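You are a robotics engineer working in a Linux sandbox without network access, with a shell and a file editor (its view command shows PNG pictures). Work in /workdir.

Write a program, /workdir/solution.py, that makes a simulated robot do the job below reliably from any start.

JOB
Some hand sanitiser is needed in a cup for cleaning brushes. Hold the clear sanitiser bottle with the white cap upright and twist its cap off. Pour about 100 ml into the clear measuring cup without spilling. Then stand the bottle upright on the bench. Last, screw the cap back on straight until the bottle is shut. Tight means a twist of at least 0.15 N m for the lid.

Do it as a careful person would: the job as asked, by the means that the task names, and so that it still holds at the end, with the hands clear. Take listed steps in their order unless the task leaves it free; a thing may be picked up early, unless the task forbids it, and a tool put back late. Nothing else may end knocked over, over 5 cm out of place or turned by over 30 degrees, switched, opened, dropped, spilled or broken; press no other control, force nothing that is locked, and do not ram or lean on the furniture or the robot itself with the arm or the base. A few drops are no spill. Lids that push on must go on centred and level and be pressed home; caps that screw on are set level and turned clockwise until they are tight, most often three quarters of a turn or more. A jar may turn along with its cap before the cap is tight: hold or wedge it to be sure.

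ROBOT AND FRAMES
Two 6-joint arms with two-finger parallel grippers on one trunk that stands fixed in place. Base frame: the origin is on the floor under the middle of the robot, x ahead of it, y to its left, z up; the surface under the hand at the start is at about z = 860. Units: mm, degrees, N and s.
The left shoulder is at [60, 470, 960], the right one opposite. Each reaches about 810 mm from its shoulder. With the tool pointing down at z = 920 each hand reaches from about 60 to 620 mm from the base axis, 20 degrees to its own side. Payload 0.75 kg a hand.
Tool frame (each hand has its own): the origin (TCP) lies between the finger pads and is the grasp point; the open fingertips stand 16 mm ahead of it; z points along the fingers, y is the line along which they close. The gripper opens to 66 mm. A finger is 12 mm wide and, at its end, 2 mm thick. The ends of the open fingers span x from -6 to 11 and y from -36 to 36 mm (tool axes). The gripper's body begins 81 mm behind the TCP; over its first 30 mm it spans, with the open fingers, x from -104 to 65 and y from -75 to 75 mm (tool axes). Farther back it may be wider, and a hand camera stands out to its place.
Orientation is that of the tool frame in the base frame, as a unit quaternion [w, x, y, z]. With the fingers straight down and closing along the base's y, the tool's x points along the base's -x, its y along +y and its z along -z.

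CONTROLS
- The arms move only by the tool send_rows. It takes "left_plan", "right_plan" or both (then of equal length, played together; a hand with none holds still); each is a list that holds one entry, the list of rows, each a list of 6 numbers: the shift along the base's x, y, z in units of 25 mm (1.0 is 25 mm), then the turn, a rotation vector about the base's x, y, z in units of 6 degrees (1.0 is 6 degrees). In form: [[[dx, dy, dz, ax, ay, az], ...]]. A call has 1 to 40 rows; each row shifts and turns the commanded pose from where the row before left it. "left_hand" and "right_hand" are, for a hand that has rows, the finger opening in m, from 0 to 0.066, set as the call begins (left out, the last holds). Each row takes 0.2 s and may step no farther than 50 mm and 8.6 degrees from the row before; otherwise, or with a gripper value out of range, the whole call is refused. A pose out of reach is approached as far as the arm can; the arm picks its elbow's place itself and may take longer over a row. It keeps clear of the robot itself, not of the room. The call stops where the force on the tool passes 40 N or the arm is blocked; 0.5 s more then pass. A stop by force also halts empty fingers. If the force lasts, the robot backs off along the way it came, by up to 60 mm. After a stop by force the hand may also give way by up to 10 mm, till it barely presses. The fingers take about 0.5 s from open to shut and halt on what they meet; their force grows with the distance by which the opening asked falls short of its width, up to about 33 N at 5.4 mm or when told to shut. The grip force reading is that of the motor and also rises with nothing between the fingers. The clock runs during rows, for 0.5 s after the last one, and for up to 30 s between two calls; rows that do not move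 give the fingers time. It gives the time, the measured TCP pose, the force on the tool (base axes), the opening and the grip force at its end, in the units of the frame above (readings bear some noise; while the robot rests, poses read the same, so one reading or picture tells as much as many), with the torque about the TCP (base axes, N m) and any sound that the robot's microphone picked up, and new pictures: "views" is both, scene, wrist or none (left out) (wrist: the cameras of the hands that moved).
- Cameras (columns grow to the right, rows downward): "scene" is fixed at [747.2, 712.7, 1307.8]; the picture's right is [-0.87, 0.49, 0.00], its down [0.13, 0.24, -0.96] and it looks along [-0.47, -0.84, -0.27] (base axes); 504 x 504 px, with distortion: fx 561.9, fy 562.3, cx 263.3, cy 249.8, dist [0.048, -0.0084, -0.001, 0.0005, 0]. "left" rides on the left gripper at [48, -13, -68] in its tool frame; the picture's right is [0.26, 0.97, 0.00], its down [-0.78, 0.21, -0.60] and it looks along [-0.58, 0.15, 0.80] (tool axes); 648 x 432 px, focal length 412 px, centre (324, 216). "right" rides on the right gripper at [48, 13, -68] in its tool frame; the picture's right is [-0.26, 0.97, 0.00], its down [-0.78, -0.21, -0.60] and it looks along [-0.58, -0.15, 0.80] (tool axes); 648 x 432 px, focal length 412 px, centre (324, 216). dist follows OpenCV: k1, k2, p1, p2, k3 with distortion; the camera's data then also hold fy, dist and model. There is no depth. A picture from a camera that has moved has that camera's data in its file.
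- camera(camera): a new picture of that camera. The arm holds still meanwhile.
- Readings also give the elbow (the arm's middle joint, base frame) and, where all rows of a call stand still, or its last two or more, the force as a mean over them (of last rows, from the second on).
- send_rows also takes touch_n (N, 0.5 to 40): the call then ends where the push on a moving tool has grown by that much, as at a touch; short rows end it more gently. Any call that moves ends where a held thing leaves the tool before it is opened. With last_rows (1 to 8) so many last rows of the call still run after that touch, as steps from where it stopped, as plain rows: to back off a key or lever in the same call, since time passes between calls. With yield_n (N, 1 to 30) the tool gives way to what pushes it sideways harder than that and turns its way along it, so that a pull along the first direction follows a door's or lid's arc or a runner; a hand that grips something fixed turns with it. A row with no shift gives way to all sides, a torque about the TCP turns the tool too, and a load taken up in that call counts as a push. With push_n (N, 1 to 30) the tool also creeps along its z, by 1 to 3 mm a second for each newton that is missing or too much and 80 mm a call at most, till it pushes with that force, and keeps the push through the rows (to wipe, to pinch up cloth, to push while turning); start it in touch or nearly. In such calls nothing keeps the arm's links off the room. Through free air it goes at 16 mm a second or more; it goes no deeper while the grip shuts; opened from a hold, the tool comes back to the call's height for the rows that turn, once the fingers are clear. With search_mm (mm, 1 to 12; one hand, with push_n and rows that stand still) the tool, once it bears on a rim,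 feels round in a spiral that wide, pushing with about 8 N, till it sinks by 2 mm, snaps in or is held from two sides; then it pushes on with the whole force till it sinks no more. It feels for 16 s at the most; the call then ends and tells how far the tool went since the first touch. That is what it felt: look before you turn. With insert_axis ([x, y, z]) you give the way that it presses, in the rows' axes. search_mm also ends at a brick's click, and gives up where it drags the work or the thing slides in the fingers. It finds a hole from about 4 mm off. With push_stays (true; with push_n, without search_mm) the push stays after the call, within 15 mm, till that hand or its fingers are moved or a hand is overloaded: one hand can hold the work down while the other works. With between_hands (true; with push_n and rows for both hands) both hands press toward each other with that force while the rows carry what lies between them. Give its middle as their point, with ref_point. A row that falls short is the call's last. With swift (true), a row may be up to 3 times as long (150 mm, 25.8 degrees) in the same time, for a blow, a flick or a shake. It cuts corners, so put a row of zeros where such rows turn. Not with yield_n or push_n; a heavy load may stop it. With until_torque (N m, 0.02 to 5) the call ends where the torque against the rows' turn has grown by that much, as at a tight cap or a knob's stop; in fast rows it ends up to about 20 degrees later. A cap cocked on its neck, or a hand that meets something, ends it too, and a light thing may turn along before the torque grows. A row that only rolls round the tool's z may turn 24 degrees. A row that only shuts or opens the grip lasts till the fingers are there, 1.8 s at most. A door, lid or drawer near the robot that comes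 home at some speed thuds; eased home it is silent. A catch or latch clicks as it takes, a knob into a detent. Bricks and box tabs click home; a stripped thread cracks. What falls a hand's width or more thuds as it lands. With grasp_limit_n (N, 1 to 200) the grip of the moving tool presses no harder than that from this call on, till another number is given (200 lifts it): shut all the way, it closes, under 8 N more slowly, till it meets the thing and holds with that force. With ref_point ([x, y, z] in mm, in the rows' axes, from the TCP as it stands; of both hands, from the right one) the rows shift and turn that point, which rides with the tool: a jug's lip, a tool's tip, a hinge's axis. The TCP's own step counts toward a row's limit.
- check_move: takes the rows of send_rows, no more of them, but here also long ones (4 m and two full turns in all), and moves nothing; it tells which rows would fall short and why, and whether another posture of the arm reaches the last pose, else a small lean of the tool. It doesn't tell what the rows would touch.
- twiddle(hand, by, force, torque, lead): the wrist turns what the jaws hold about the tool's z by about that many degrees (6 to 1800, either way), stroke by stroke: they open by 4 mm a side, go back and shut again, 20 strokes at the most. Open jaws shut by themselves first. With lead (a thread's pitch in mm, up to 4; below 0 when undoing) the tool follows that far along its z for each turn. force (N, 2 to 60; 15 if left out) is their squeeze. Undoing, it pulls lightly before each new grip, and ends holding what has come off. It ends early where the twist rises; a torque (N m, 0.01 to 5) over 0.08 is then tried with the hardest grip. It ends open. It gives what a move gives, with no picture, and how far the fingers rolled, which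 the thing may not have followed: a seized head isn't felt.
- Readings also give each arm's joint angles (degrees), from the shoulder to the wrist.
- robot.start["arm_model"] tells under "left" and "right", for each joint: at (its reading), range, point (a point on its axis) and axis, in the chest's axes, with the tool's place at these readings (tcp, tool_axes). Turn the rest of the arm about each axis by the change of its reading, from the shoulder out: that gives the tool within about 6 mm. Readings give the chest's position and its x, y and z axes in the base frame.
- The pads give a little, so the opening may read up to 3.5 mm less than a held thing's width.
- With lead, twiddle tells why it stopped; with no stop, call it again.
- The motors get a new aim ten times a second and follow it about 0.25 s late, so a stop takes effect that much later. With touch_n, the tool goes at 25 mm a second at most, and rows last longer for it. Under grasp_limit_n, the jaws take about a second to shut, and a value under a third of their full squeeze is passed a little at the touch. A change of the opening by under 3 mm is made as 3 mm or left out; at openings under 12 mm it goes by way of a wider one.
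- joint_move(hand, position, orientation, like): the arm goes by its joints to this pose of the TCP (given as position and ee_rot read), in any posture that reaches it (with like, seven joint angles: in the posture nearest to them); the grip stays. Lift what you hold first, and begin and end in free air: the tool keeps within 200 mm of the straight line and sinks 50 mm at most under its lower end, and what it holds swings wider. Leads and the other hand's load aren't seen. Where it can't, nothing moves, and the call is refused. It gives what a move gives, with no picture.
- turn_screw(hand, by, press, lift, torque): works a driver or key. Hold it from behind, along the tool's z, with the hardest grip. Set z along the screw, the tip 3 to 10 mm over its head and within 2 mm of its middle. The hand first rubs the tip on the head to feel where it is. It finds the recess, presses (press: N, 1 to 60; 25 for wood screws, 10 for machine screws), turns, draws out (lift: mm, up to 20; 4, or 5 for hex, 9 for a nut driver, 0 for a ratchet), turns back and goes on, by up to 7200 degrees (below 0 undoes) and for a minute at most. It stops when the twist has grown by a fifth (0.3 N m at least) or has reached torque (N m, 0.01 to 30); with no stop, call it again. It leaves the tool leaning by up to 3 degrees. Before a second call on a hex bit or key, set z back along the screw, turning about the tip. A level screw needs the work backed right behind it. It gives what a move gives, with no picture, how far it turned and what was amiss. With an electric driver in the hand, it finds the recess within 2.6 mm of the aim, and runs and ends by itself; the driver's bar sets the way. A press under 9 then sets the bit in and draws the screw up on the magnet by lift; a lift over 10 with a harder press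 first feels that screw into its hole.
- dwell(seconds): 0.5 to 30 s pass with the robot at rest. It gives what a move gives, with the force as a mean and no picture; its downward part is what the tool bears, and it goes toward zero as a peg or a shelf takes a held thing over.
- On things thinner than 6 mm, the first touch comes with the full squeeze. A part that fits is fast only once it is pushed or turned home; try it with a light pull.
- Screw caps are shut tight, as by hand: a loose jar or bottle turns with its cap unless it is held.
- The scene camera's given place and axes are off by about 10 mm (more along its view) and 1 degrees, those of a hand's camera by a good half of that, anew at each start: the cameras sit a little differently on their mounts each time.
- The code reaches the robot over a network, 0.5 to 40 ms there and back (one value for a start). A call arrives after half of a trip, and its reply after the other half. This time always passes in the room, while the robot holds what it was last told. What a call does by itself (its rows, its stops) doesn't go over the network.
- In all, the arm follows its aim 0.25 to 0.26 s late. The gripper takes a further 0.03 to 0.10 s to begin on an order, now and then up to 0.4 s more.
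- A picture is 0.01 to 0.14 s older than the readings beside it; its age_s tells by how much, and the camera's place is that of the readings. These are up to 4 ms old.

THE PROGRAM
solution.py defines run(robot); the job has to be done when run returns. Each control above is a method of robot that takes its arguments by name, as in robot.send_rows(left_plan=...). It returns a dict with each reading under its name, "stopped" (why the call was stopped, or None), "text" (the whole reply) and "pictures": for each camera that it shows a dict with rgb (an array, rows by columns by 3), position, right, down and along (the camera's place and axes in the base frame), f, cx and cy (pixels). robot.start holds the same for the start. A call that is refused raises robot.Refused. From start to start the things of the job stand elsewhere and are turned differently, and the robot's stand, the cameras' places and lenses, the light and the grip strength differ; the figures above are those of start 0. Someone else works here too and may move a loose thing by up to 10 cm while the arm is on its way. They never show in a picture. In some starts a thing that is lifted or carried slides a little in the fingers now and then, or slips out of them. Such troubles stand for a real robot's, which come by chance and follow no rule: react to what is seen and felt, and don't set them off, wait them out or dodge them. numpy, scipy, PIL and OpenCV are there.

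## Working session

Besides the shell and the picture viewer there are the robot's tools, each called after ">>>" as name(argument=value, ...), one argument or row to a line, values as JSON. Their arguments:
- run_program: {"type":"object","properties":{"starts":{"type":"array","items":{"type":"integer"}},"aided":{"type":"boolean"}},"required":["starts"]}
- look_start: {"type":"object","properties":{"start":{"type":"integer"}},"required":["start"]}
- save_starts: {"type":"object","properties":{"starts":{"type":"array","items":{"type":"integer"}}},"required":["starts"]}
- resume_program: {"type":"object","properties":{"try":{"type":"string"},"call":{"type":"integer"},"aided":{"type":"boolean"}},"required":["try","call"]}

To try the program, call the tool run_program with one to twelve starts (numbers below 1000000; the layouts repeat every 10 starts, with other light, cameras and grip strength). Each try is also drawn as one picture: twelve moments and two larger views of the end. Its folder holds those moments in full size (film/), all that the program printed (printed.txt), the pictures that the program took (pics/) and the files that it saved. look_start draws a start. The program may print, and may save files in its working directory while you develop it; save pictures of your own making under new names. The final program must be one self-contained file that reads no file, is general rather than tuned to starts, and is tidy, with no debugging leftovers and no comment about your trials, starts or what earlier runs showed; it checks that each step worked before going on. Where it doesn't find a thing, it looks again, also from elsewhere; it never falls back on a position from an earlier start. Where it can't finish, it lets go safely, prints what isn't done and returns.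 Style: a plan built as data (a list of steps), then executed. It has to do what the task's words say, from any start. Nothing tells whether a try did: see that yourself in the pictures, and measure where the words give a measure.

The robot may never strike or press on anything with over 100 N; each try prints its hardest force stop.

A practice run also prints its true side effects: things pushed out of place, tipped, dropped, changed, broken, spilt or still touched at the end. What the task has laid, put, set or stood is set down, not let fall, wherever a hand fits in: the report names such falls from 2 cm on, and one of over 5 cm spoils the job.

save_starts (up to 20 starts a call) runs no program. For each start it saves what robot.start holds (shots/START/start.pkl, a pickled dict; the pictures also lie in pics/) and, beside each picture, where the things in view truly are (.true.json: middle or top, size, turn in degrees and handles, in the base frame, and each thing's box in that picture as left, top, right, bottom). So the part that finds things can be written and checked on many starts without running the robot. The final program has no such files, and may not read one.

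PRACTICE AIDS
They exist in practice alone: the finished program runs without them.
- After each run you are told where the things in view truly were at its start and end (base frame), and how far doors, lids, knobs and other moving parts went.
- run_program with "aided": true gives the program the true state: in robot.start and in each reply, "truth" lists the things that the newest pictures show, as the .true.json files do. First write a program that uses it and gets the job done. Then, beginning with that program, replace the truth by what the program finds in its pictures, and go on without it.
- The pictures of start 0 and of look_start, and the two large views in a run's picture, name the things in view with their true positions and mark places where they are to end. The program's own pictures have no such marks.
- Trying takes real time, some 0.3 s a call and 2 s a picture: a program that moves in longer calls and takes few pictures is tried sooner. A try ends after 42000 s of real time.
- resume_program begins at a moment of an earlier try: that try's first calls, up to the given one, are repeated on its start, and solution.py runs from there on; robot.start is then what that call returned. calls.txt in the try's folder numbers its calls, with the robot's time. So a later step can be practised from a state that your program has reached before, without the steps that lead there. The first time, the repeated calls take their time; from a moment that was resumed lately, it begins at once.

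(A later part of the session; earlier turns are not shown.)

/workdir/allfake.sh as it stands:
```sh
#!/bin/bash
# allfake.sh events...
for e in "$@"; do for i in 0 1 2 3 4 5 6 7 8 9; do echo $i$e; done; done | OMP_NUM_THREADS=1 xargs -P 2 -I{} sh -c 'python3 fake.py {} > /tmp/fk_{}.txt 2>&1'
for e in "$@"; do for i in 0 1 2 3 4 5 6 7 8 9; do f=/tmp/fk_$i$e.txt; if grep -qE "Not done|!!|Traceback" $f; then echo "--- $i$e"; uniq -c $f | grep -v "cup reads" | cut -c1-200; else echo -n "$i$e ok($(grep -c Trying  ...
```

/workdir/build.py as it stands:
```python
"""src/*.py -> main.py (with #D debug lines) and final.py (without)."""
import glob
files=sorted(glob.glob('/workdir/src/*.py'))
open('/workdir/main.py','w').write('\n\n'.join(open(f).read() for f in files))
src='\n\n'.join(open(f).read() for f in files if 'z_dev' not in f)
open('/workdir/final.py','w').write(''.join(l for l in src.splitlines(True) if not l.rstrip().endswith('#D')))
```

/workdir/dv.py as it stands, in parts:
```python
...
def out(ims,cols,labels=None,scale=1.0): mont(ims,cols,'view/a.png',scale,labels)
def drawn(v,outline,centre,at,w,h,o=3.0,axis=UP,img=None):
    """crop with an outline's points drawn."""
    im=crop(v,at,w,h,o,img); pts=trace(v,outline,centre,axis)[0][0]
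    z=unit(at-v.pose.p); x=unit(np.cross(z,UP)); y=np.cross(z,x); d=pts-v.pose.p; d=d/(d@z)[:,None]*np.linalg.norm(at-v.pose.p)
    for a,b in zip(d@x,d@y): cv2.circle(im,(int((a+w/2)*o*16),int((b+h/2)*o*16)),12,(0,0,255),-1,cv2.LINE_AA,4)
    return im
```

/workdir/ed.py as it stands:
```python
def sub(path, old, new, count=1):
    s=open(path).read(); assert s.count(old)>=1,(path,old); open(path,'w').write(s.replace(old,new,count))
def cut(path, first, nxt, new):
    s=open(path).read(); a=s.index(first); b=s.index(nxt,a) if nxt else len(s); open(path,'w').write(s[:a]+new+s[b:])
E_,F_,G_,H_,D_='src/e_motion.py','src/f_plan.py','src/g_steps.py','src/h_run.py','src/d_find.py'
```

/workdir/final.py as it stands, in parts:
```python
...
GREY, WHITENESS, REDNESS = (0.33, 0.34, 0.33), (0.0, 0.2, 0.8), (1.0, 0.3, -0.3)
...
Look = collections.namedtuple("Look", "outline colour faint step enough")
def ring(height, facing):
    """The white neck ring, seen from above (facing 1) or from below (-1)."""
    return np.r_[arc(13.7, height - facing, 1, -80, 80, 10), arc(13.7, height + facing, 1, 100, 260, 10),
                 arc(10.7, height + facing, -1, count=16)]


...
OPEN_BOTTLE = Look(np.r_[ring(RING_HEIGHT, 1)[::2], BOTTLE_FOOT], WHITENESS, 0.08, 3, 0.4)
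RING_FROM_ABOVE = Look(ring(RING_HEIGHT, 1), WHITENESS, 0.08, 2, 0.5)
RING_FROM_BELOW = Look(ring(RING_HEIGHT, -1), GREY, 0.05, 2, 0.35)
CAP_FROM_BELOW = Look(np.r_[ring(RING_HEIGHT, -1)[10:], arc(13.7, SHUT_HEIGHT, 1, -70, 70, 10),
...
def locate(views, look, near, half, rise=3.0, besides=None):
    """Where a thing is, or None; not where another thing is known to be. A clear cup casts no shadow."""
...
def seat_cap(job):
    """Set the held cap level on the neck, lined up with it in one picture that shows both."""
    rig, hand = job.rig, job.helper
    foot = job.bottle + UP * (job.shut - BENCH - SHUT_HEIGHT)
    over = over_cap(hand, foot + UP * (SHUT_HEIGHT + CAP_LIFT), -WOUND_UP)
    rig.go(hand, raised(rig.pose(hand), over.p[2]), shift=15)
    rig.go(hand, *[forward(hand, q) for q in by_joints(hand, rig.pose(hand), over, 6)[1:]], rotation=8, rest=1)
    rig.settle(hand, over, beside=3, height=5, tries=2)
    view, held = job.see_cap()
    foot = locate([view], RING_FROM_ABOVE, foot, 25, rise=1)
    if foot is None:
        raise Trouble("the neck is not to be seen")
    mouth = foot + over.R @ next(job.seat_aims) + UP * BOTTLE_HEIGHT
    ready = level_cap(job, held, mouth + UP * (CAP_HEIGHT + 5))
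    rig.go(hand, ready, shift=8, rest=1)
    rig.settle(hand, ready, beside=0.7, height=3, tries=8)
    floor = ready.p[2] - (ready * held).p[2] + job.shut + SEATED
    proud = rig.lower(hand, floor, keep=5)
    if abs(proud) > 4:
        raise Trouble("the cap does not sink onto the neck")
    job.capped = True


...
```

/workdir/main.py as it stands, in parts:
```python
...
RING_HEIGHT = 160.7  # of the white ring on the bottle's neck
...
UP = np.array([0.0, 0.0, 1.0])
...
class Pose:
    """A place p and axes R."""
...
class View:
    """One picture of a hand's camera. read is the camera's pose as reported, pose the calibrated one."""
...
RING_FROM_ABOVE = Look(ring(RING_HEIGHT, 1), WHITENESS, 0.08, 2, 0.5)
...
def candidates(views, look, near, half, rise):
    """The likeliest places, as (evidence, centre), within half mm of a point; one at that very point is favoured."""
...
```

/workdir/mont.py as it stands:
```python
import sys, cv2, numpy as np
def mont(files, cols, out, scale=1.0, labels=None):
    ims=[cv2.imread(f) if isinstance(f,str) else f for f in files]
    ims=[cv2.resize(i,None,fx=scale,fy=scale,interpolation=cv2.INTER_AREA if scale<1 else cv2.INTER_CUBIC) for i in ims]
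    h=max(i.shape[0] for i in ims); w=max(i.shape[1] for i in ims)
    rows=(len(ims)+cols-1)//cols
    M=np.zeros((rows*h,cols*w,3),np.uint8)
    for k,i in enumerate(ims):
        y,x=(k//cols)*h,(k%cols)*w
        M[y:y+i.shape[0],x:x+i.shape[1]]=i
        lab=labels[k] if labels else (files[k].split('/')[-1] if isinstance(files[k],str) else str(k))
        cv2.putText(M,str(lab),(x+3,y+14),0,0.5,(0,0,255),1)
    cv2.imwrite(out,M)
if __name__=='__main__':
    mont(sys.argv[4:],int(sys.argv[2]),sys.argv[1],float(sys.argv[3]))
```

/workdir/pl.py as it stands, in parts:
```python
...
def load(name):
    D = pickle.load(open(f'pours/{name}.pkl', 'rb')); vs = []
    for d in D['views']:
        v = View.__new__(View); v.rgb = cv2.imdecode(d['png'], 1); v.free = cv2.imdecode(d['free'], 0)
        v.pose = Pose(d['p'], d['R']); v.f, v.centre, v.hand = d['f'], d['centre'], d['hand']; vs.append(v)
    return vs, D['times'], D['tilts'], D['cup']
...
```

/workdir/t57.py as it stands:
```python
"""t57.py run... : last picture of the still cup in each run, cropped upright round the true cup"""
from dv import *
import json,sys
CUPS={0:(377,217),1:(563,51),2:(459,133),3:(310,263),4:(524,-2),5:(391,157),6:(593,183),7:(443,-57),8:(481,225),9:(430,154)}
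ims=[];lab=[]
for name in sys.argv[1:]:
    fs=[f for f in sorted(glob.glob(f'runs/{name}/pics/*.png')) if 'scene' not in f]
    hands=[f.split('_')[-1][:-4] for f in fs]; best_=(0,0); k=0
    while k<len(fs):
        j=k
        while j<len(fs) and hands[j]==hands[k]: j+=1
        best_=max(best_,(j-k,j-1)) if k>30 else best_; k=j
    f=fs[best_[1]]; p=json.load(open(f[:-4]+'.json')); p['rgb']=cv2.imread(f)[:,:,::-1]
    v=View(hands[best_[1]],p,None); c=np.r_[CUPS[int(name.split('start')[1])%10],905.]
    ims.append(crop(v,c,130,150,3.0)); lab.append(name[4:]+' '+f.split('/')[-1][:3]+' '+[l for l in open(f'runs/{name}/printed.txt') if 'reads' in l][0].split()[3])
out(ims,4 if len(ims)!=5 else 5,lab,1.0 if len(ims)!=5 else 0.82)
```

```bash
cd /workdir && cat > t64.py <<'EOF'
from dv import *
S=pickle.load(open('seats.pkl','rb')); ims=[];lab=[]
def unslim(d):
    v = View.__new__(View); v.rgb = cv2.imdecode(d['png'], 1); v.free = cv2.imdecode(d['free'], 0)
    v.pose = Pose(d['p'], d['R']); v.f, v.centre, v.hand = d['f'], d['centre'], d['hand']; return v
for d in S:
    v=unslim(d['v']); near=d['near'].copy()
    if d['kind']=='seat' and (d['name'][4:],d['k']) in [('start63',70),('start63',72),('start63',74),('start63',76),('start50',68),('start52',72),('start52',74),('start54',66),('start45',67),('start58',74)] or d['kind']=='capped' and candidates([v],RING_FROM_ABOVE,near,25,3)[0][0]>0.8:
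        s,c=candidates([v],RING_FROM_ABOVE,near,25,3)[0]
        ims.append(drawn(v,RING_FROM_ABOVE.outline,c,c+UP*RING_HEIGHT,44,44,7.0)); lab.append('%s %d %s %.2f'%(d['name'][9:],d['k'],d['kind'],s))
out(ims,5,lab)
EOF
python3 t64.py
```

```text
(no output)
```

View /workdir/view/a.png

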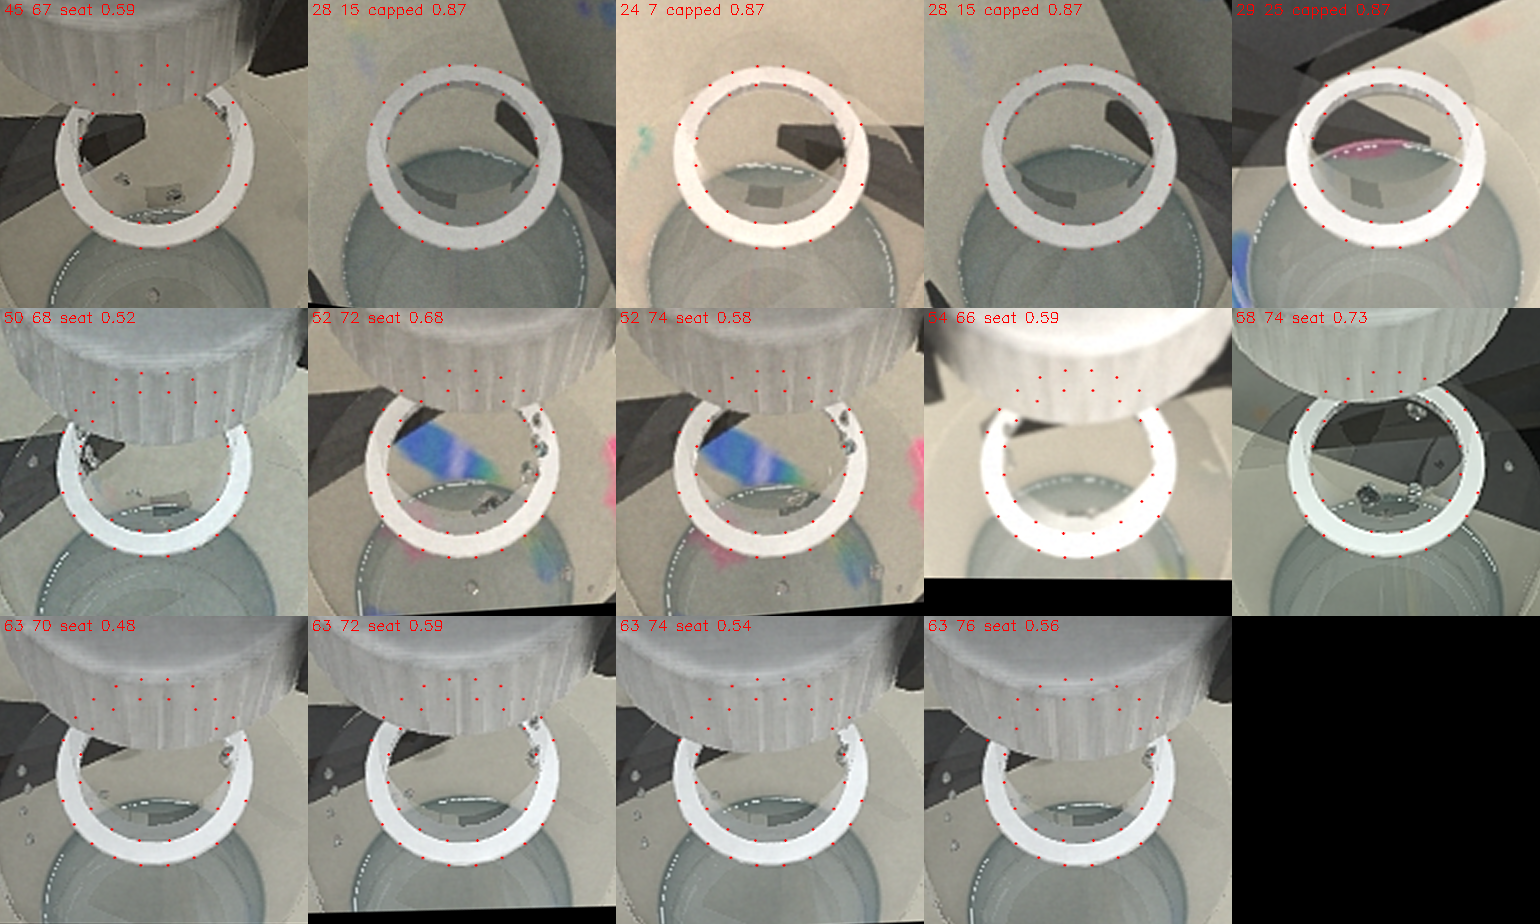

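```bash
cd /workdir && python3 - <<'EOF'
from ed import *
sub(D_,'RING_FROM_ABOVE = Look(ring(RING_HEIGHT, 1), WHITENESS, 0.08, 2, 0.5)\n','RING_FROM_ABOVE = Look(ring(RING_HEIGHT, 1), WHITENESS, 0.08, 2, 0.6)\nRING_BEHIND_CAP = RING_FROM_ABOVE._replace(enough=0.33)  # the held cap hides a part of it\n')
sub(G_,'foot = locate([view], RING_FROM_ABOVE, foot, 25, rise=1)','foot = locate([view], RING_BEHIND_CAP, foot, 25, rise=1)')
EOF
python3 build.py && awk 'length>120' final.py; ./allfake.sh "" h; diff bak/final_022.py final.py; cp final.py solution.py; cp final.py bak/final_023.py; rm -rf bak/src_023; cp -r src bak/src_023
```

```text
0 ok(0) 1 ok(0) 2 ok(0) 3 ok(0) 4 ok(0) 5 ok(0) 6 ok(0) 7 ok(0) 8 ok(0) 9 ok(0) 
0h ok(1) 1h ok(1) 2h ok(1) 3h ok(1) 4h ok(1) 5h ok(1) 6h ok(1) 7h ok(1) 8h ok(1) 9h ok(1) 
558c558,559
< RING_FROM_ABOVE = Look(ring(RING_HEIGHT, 1), WHITENESS, 0.08, 2, 0.5)
---
> RING_FROM_ABOVE = Look(ring(RING_HEIGHT, 1), WHITENESS, 0.08, 2, 0.6)
> RING_BEHIND_CAP = RING_FROM_ABOVE._replace(enough=0.33)  # the held cap hides a part of it
1681c1682
<     foot = locate([view], RING_FROM_ABOVE, foot, 25, rise=1)
---
>     foot = locate([view], RING_BEHIND_CAP, foot, 25, rise=1)
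```

>>> run_program(
  starts=[65,66,67,68,69],
  aided=false,
)

```text
start 65: the program ran to its end; ended at 252 s after 241 calls; force stops 0; side effects: none; picture: runs/024_start65/film.png
truly, at the start (base frame, mm): sanitiser bottle middle [362.0, -104.0, 949.0], turned 109.0 degrees; mixing cup middle [391.0, 157.0, 908.0], turned -154.0 degrees; pouring bench top [650.0, 100.0, 860.0], turned -90.0 degrees; lid middle [362.0, -104.0, 1033.0], turned 109.0 degrees; mixing cup middle [434.0, 370.0, 908.0], turned 90.0 degrees
truly, at the end (base frame, mm): sanitiser bottle middle [261.0, -44.0, 949.0], turned 89.0 degrees; mixing cup middle [391.0, 157.0, 908.0], turned -154.0 degrees; pouring bench top [650.0, 100.0, 860.0], turned -90.0 degrees; lid middle [261.0, -44.0, 1033.0], turned 134.0 degrees
truly, parts that move: turntable dial turns from 0 (shut) to 120 (open) degrees: 0 at the start, 0 to 0 on the way, 0 at the end; pouring turntable plate turns from 0 (shut) to 360 (open) degrees: -0 at the start, -0 to -0 on the way, -0 at the end; pouring bench b one drawer slides from 0 (shut) to 400 (open) mm: 0 at the start, 0 to 0 on the way, 0 at the end; pouring bench c one drawer slides from 0 (shut) to 400 (open) mm: 0 at the start, 0 to 0 on the way, 0 at the end
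Trying to screw the cap on: the cap does not sink onto the neck.
The cup reads 107 ml of the 100 wanted.
All steps are done.

start 66: the program ran to its end; ended at 255 s after 240 calls; force stops 0; side effects: none; picture: runs/024_start66/film.png
truly, at the start (base frame, mm): sanitiser bottle middle [446.0, 4.0, 949.0], turned -161.0 degrees; mixing cup middle [593.0, 183.0, 908.0], turned 158.0 degrees; pouring bench top [650.0, 200.0, 860.0], turned -90.0 degrees; lid middle [446.0, 4.0, 1033.0], turned -161.0 degrees
truly, at the end (base frame, mm): sanitiser bottle middle [302.0, -74.0, 949.0], turned -179.0 degrees; mixing cup middle [593.0, 183.0, 908.0], turned 158.0 degrees; pouring bench top [650.0, 200.0, 860.0], turned -90.0 degrees; lid middle [302.0, -74.0, 1034.0], turned -143.0 degrees; cat figure middle [596.0, -419.0, 934.0], turned -104.0 degrees
truly, parts that move: pouring turntable plate turns from 0 (shut) to 360 (open) degrees: -0 at the start, -0 to -0 on the way, -0 at the end; turntable dial turns from 0 (shut) to 120 (open) degrees: 0 at the start, 0 to 0 on the way, 0 at the end; pink paint pump slides from 0 (shut) to 22 (open) mm: -0 at the start, -0 to -0 on the way, -0 at the end; pouring bench b one drawer slides from 0 (shut) to 400 (open) mm: 0 at the start, 0 to 0 on the way, 0 at the end; pouring bench c one drawer slides from 0 (shut) to 400 (open) mm: 0 at the start, 0 to 0 on the way, 0 at the end; pouring bench c two drawer slides from 0 (shut) to 400 (open) mm: 0 at the start, 0 to 0 on the way, 0 at the end
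Trying to screw the cap on: the cap does not sink onto the neck.
The cup reads 102 ml of the 100 wanted.
All steps are done.

start 67: the program ran to its end; ended at 256 s after 225 calls; force stops 0; side effects: none; picture: runs/024_start67/film.png
truly, at the start (base frame, mm): sanitiser bottle middle [552.0, -94.0, 949.0], turned -135.0 degrees; mixing cup middle [443.0, -57.0, 908.0], turned 36.0 degrees; pouring bench top [700.0, 150.0, 860.0], turned -90.0 degrees; lid middle [552.0, -94.0, 1033.0], turned -135.0 degrees
truly, at the end (base frame, mm): sanitiser bottle middle [294.0, 67.0, 949.0], turned -151.0 degrees; mixing cup middle [443.0, -57.0, 908.0], turned 36.0 degrees; pouring bench top [700.0, 150.0, 860.0], turned -90.0 degrees; lid middle [294.0, 67.0, 1034.0], turned -101.0 degrees; mixing cup middle [590.0, 382.0, 908.0], turned 90.0 degrees
truly, parts that move: turntable dial turns from 0 (shut) to 120 (open) degrees: 0 at the start, 0 to 0 on the way, 0 at the end; pouring turntable plate turns from 0 (shut) to 360 (open) degrees: -0 at the start, -0 to -0 on the way, -0 at the end; pouring bench b one drawer slides from 0 (shut) to 400 (open) mm: 0 at the start, 0 to 0 on the way, 0 at the end; pouring bench b two drawer slides from 0 (shut) to 400 (open) mm: 0 at the start, 0 to 0 on the way, 0 at the end
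The cup reads 103 ml of the 100 wanted.
All steps are done.

start 68: the program ran to its end; ended at 262 s after 255 calls; force stops 0; side effects: none; picture: runs/024_start68/film.png
truly, at the start (base frame, mm): sanitiser bottle middle [417.0, 29.0, 949.0], turned 51.0 degrees; mixing cup middle [481.0, 225.0, 908.0], turned 2.0 degrees; pouring bench top [700.0, 150.0, 860.0], turned -90.0 degrees; lid middle [417.0, 29.0, 1033.0], turned 51.0 degrees; cat figure middle [646.0, -469.0, 934.0], turned -104.0 degrees; sponge middle [580.0, -610.0, 876.0]
truly, at the end (base frame, mm): sanitiser bottle middle [298.0, -79.0, 949.0], turned 28.0 degrees; mixing cup middle [481.0, 225.0, 908.0], turned 2.0 degrees; pouring bench top [700.0, 150.0, 860.0], turned -90.0 degrees; lid middle [298.0, -79.0, 1033.0], turned 81.0 degrees
truly, parts that move: pouring turntable plate turns from 0 (shut) to 360 (open) degrees: -0 at the start, -0 to -0 on the way, -0 at the end; turntable dial turns from 0 (shut) to 120 (open) degrees: 0 at the start, 0 to 0 on the way, 0 at the end; pouring bench b one drawer slides from 0 (shut) to 400 (open) mm: 0 at the start, 0 to 0 on the way, 0 at the end; pouring bench c one drawer slides from 0 (shut) to 400 (open) mm: 0 at the start, 0 to 0 on the way, 0 at the end
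Trying to pour 100 ml: the bottle has slid in the fingers.
The cup reads 103 ml of the 100 wanted.
All steps are done.

start 69: the program ran to its end; ended at 242 s after 220 calls; force stops 0; side effects: none; picture: runs/024_start69/film.png
truly, at the start (base frame, mm): sanitiser bottle middle [388.0, -99.0, 949.0], turned -83.0 degrees; mixing cup middle [430.0, 154.0, 908.0], turned 111.0 degrees; pouring bench top [650.0, 100.0, 860.0], turned -90.0 degrees; lid middle [388.0, -99.0, 1033.0], turned -83.0 degrees; mixing cup middle [490.0, 370.0, 908.0], turned 90.0 degrees
truly, at the end (base frame, mm): sanitiser bottle middle [265.0, -45.0, 949.0], turned -96.0 degrees; mixing cup middle [430.0, 154.0, 908.0], turned 111.0 degrees; pouring bench top [650.0, 100.0, 860.0], turned -90.0 degrees; lid middle [265.0, -45.0, 1034.0], turned -46.0 degrees
truly, parts that move: turntable dial turns from 0 (shut) to 120 (open) degrees: 0 at the start, 0 to 0 on the way, 0 at the end; pouring turntable plate turns from 0 (shut) to 360 (open) degrees: -0 at the start, -0 to -0 on the way, -0 at the end; pouring bench b one drawer slides from 0 (shut) to 400 (open) mm: 0 at the start, 0 to 0 on the way, 0 at the end; pouring bench c one drawer slides from 0 (shut) to 400 (open) mm: 0 at the start, 0 to 0 on the way, 0 at the end
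The cup reads 102 ml of the 100 wanted.
All steps are done.
```

```bash
cd /workdir && python3 t57.py 024_start6{5,6,7,8,9}
```

```text
(no output)
```

View /workdir/view/a.png

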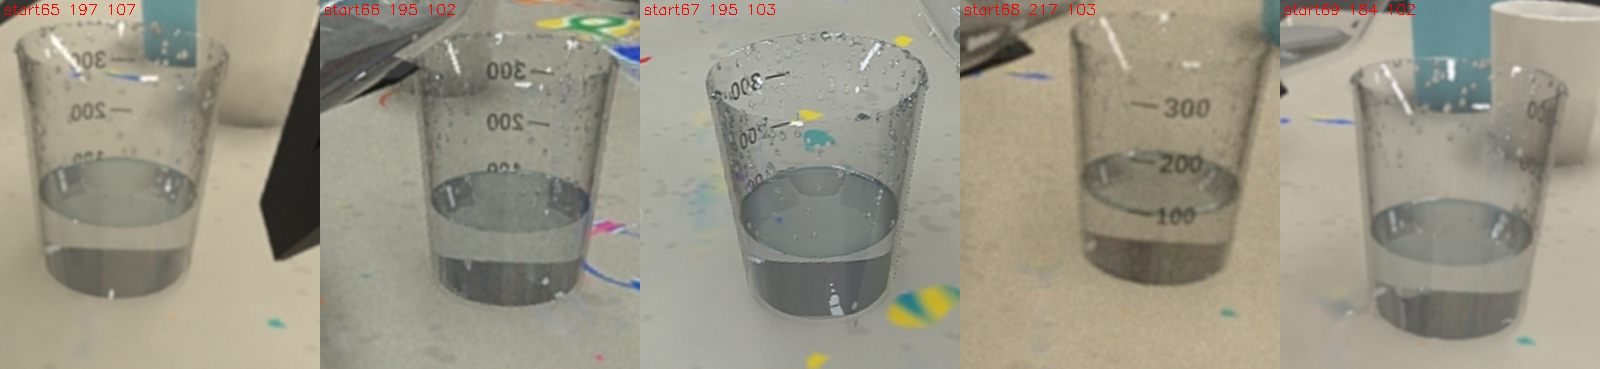

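```bash
cd /workdir && cmp solution.py final.py && cmp solution.py bak/final_023.py && echo same && wc -l solution.py && ls; ls FAULTS 2>/dev/null
```

```text
same
1796 solution.py
__pycache__
allfake.sh
bak
build.py
dev_solution.py
devlib.py
dv.py
e1.py
e2.py
ed.py
exp1.py
exp2.py
exp3.py
exp4.py
fake.py
final.py
fing.pkl
fing.py
fitm.py
harness.py
lg.py
lgs.py
main.py
mont.py
p18.py
p20.py
pics
pl.py
plot.py
pours
pours_seq.pkl
pourset.py
rnd.py
runs
seats.pkl
sfm.py
shots
solution.py
src
start0
survey_design.py
survey_opt.py
t1.py
t10.py
t11.py
t12.py
t13.py
t14.py
t15.py
t16.py
t17.py
t18.py
t19.py
t2.py
t20.py
t21.py
t22.py
t23.npy
t23.py
t24.py
t25.py
t26.py
t27.py
t28.py
t29.py
t3.py
t30.py
t31.py
t32.py
t33.py
t34.py
t35.py
t36.py
t37.py
t38.py
t39.py
t4.py
t40.py
t41.py
t42.py
t43.py
t44.py
t45.py
t46.py
t47.py
t48.py
t49.py
t5.py
t50.py
t51.py
t52.py
t53.py
t54.py
t55.py
t56.py
t57.py
t58.py
t59.py
t6.py
t60.py
t61.py
t62.py
t63.py
t64.py
t7.py
t8.py
t9.py
t_cal.py
tr.py
view
```

>>> run_program(
  starts=[70,71,72,73,74],
  aided=false,
)

```text
start 70: the program ran to its end; ended at 244 s after 223 calls; force stops 0; side effects: none; picture: runs/025_start70/film.png
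truly, at the start (base frame, mm): sanitiser bottle middle [448.0, -17.0, 949.0], turned -29.0 degrees; mixing cup middle [377.0, 217.0, 908.0], turned 45.0 degrees; pouring bench top [650.0, 100.0, 860.0], turned -90.0 degrees; lid middle [448.0, -17.0, 1033.0], turned -29.0 degrees
truly, at the end (base frame, mm): sanitiser bottle middle [302.0, 62.0, 949.0], turned -17.0 degrees; mixing cup middle [377.0, 217.0, 908.0], turned 45.0 degrees; pouring bench top [650.0, 100.0, 860.0], turned -90.0 degrees; lid middle [302.0, 62.0, 1034.0], turned 35.0 degrees
truly, parts that move: turntable dial turns from 0 (shut) to 120 (open) degrees: 0 at the start, 0 to 0 on the way, 0 at the end; pouring turntable plate turns from 0 (shut) to 360 (open) degrees: -0 at the start, -0 to -0 on the way, -0 at the end; pouring bench b one drawer slides from 0 (shut) to 400 (open) mm: 0 at the start, 0 to 0 on the way, 0 at the end
The cup reads 102 ml of the 100 wanted.
All steps are done.

start 71: the program ran to its end; ended at 242 s after 229 calls; force stops 0; side effects: none; picture: runs/025_start71/film.png
truly, at the start (base frame, mm): sanitiser bottle middle [553.0, -86.0, 949.0], turned 78.0 degrees; mixing cup middle [563.0, 51.0, 908.0], turned 9.0 degrees; pouring bench top [700.0, 150.0, 860.0], turned -90.0 degrees; lid middle [553.0, -86.0, 1033.0], turned 78.0 degrees; sponge middle [580.0, -610.0, 876.0]
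truly, at the end (base frame, mm): sanitiser bottle middle [333.0, 108.0, 949.0], turned 107.0 degrees; mixing cup middle [563.0, 51.0, 908.0], turned 9.0 degrees; pouring bench top [700.0, 150.0, 860.0], turned -90.0 degrees; lid middle [333.0, 108.0, 1034.0], turned 157.0 degrees; mixing cup middle [550.0, 540.0, 908.0], turned 90.0 degrees
truly, parts that move: turntable dial turns from 0 (shut) to 120 (open) degrees: 0 at the start, 0 to 0 on the way, 0 at the end; pouring turntable plate turns from 0 (shut) to 360 (open) degrees: -0 at the start, -0 to -0 on the way, -0 at the end; pouring bench b one drawer slides from 0 (shut) to 400 (open) mm: 0 at the start, 0 to 0 on the way, 0 at the end; pink paint pump slides from 0 (shut) to 22 (open) mm: -0 at the start, -0 to -0 on the way, -0 at the end; pouring bench b two drawer slides from 0 (shut) to 400 (open) mm: 0 at the start, 0 to 0 on the way, 0 at the end
The cup reads 103 ml of the 100 wanted.
All steps are done.

start 72: the program ran to its end; ended at 243 s after 231 calls; force stops 0; side effects: none; picture: runs/025_start72/film.png
truly, at the start (base frame, mm): sanitiser bottle middle [489.0, -224.0, 949.0], turned -110.0 degrees; mixing cup middle [459.0, 133.0, 908.0], turned -71.0 degrees; pouring bench top [700.0, 200.0, 860.0], turned -90.0 degrees; lid middle [489.0, -224.0, 1033.0], turned -110.0 degrees
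truly, at the end (base frame, mm): sanitiser bottle middle [333.0, 104.0, 949.0], turned -80.0 degrees; mixing cup middle [459.0, 133.0, 908.0], turned -71.0 degrees; lid middle [333.0, 104.0, 1034.0], turned -30.0 degrees
truly, parts that move: turntable dial turns from 0 (shut) to 120 (open) degrees: 0 at the start, 0 to 0 on the way, 0 at the end; pouring turntable plate turns from 0 (shut) to 360 (open) degrees: -0 at the start, -0 to -0 on the way, -0 at the end; pouring bench b one drawer slides from 0 (shut) to 400 (open) mm: 0 at the start, 0 to 0 on the way, 0 at the end; pouring bench b two drawer slides from 0 (shut) to 400 (open) mm: 0 at the start, 0 to 0 on the way, 0 at the end
The cup reads 105 ml of the 100 wanted.
All steps are done.

start 73: the program ran to its end; ended at 244 s after 230 calls; force stops 0; side effects: none; picture: runs/025_start73/film.png
truly, at the start (base frame, mm): sanitiser bottle middle [350.0, -19.0, 949.0], turned -78.0 degrees; mixing cup middle [310.0, 263.0, 908.0], turned 20.0 degrees; pouring bench top [700.0, 150.0, 860.0], turned -90.0 degrees; lid middle [350.0, -19.0, 1033.0], turned -78.0 degrees; mixing cup middle [518.0, 420.0, 908.0], turned 90.0 degrees
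truly, at the end (base frame, mm): sanitiser bottle middle [367.0, 134.0, 949.0], turned -72.0 degrees; mixing cup middle [310.0, 263.0, 908.0], turned 20.0 degrees; lid middle [367.0, 134.0, 1034.0], turned -20.0 degrees; mixing cup middle [518.0, 420.0, 908.0], turned 90.0 degrees; mixing cup middle [458.0, 540.0, 908.0], turned 90.0 degrees
truly, parts that move: pouring bench b one drawer slides from 0 (shut) to 400 (open) mm: 0 at the start, 0 to 0 on the way, 0 at the end; pouring bench b two drawer slides from 0 (shut) to 400 (open) mm: 0 at the start, 0 to 0 on the way, 0 at the end; pouring bench a one drawer slides from 0 (shut) to 400 (open) mm: 0 at the start, 0 to 0 on the way, 0 at the end
The cup reads 112 ml of the 100 wanted.
All steps are done.

start 74: the program ran to its end; ended at 245 s after 245 calls; force stops 0; side effects: none; picture: runs/025_start74/film.png
truly, at the start (base frame, mm): sanitiser bottle middle [369.0, -111.0, 949.0], turned 83.0 degrees; mixing cup middle [524.0, -2.0, 908.0], turned -13.0 degrees; pouring bench top [650.0, 100.0, 860.0], turned -90.0 degrees; lid middle [369.0, -111.0, 1033.0], turned 83.0 degrees; mixing cup middle [540.0, 398.0, 908.0], turned 90.0 degrees; mixing cup middle [600.0, 278.0, 908.0], turned 90.0 degrees
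truly, at the end (base frame, mm): sanitiser bottle middle [367.0, -117.0, 949.0], turned 87.0 degrees; mixing cup middle [524.0, -2.0, 908.0], turned -13.0 degrees; pouring bench top [650.0, 100.0, 860.0], turned -90.0 degrees; lid middle [367.0, -117.0, 1033.0], turned 115.0 degrees
truly, parts that move: turntable dial turns from 0 (shut) to 120 (open) degrees: 0 at the start, 0 to 0 on the way, 0 at the end; pouring turntable plate turns from 0 (shut) to 360 (open) degrees: -0 at the start, -0 to -0 on the way, -0 at the end; pouring bench b one drawer slides from 0 (shut) to 400 (open) mm: 0 at the start, 0 to 0 on the way, 0 at the end; pouring bench c one drawer slides from 0 (shut) to 400 (open) mm: 0 at the start, 0 to 0 on the way, 0 at the end
Trying to stand the bottle on the bench: the bottle has slid in the fingers.
The cup reads 112 ml of the 100 wanted.
All steps are done.
```

```bash
cd /workdir && python3 t57.py 025_start7{0,1,2,3,4} ; for s in 70 71 72 73 74; do echo == $s; cat runs/025_start$s/printed.txt; tail -3 runs/025_start$s/calls.txt | cut -c1-200; done
```

```text
== 70
The cup reads 102 ml of the 100 wanted.
All steps are done.
221 239.2 s send_rows
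222 240.3 s send_rows
223 244.5 s send_rows
== 71
The cup reads 103 ml of the 100 wanted.
All steps are done.
227 236.8 s send_rows
228 237.9 s send_rows
229 242.0 s send_rows
== 72
The cup reads 105 ml of the 100 wanted.
All steps are done.
229 237.4 s send_rows
230 238.5 s send_rows
231 242.7 s send_rows
== 73
The cup reads 112 ml of the 100 wanted.
All steps are done.
228 238.7 s send_rows
229 239.8 s send_rows
230 244.0 s send_rows
== 74
Trying to stand the bottle on the bench: the bottle has slid in the fingers.
The cup reads 112 ml of the 100 wanted.
All steps are done.
243 239.4 s send_rows
244 240.6 s send_rows
245 244.7 s send_rows
```

View /workdir/view/a.png

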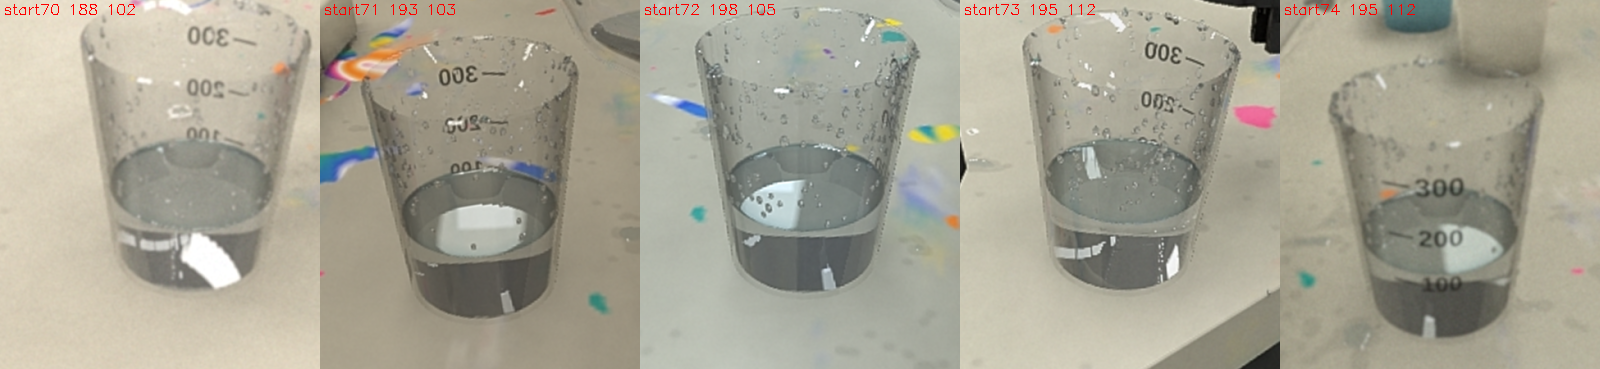

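View /workdir/runs/025_start74/film.png

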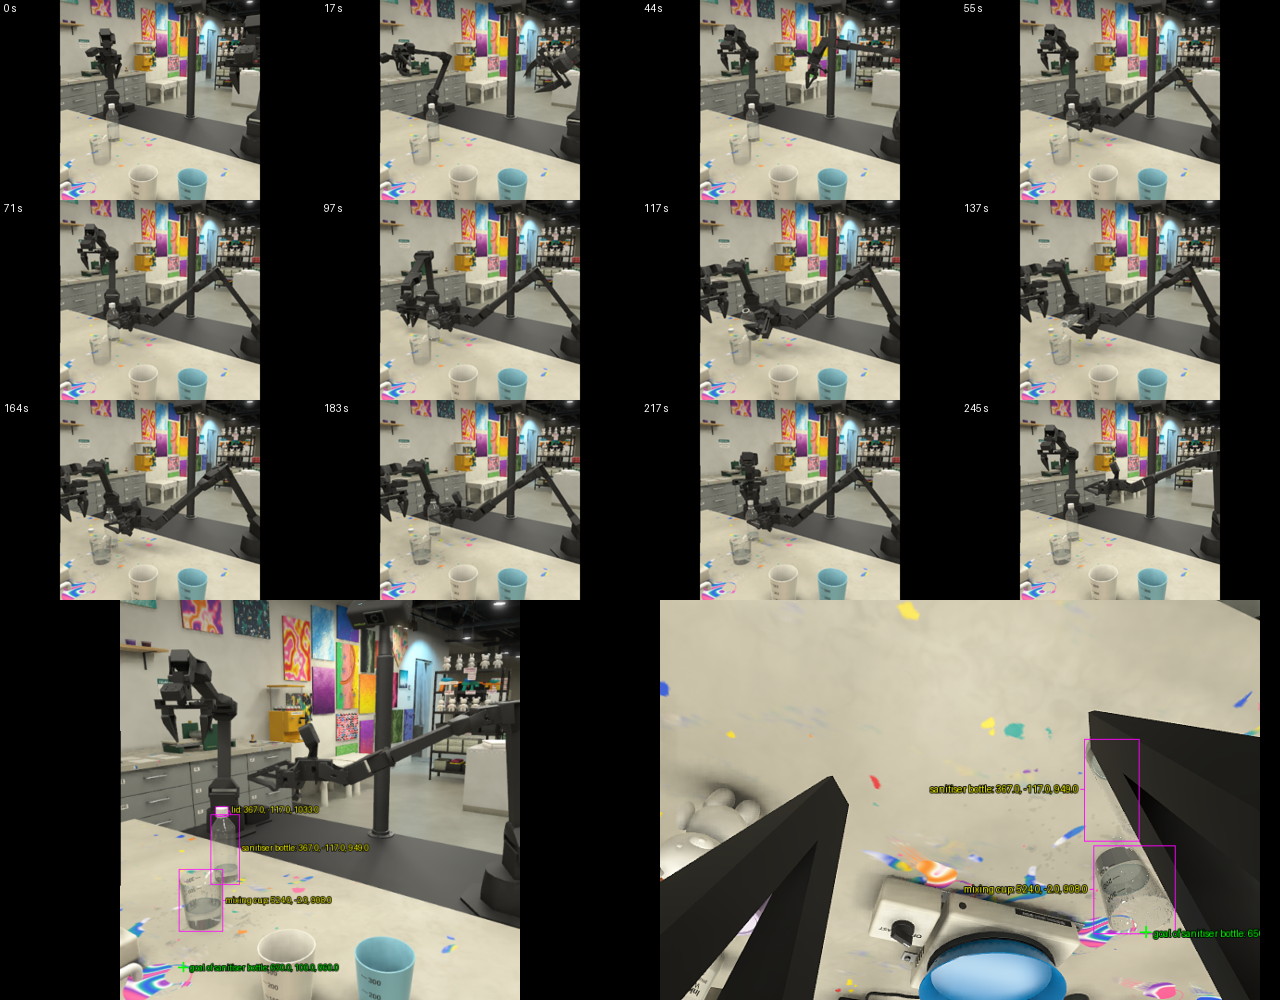

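```bash
cd /workdir; echo ----; grep -n -i -E "tight|until_torque|twiddle" solution.py; ls runs/025_start74
```

```text
----
1182:TIGHT = 0.22  # N m
1696:def tighten_cap(job):
1705:                            until_torque=TIGHT)["stopped"] or ""
1710:    raise Trouble("the cap does not get tight")
1716:    if tighten_cap(job) < LEAST_TURN:
calls.txt
film
film.png
pics
printed.txt
solution.py
```

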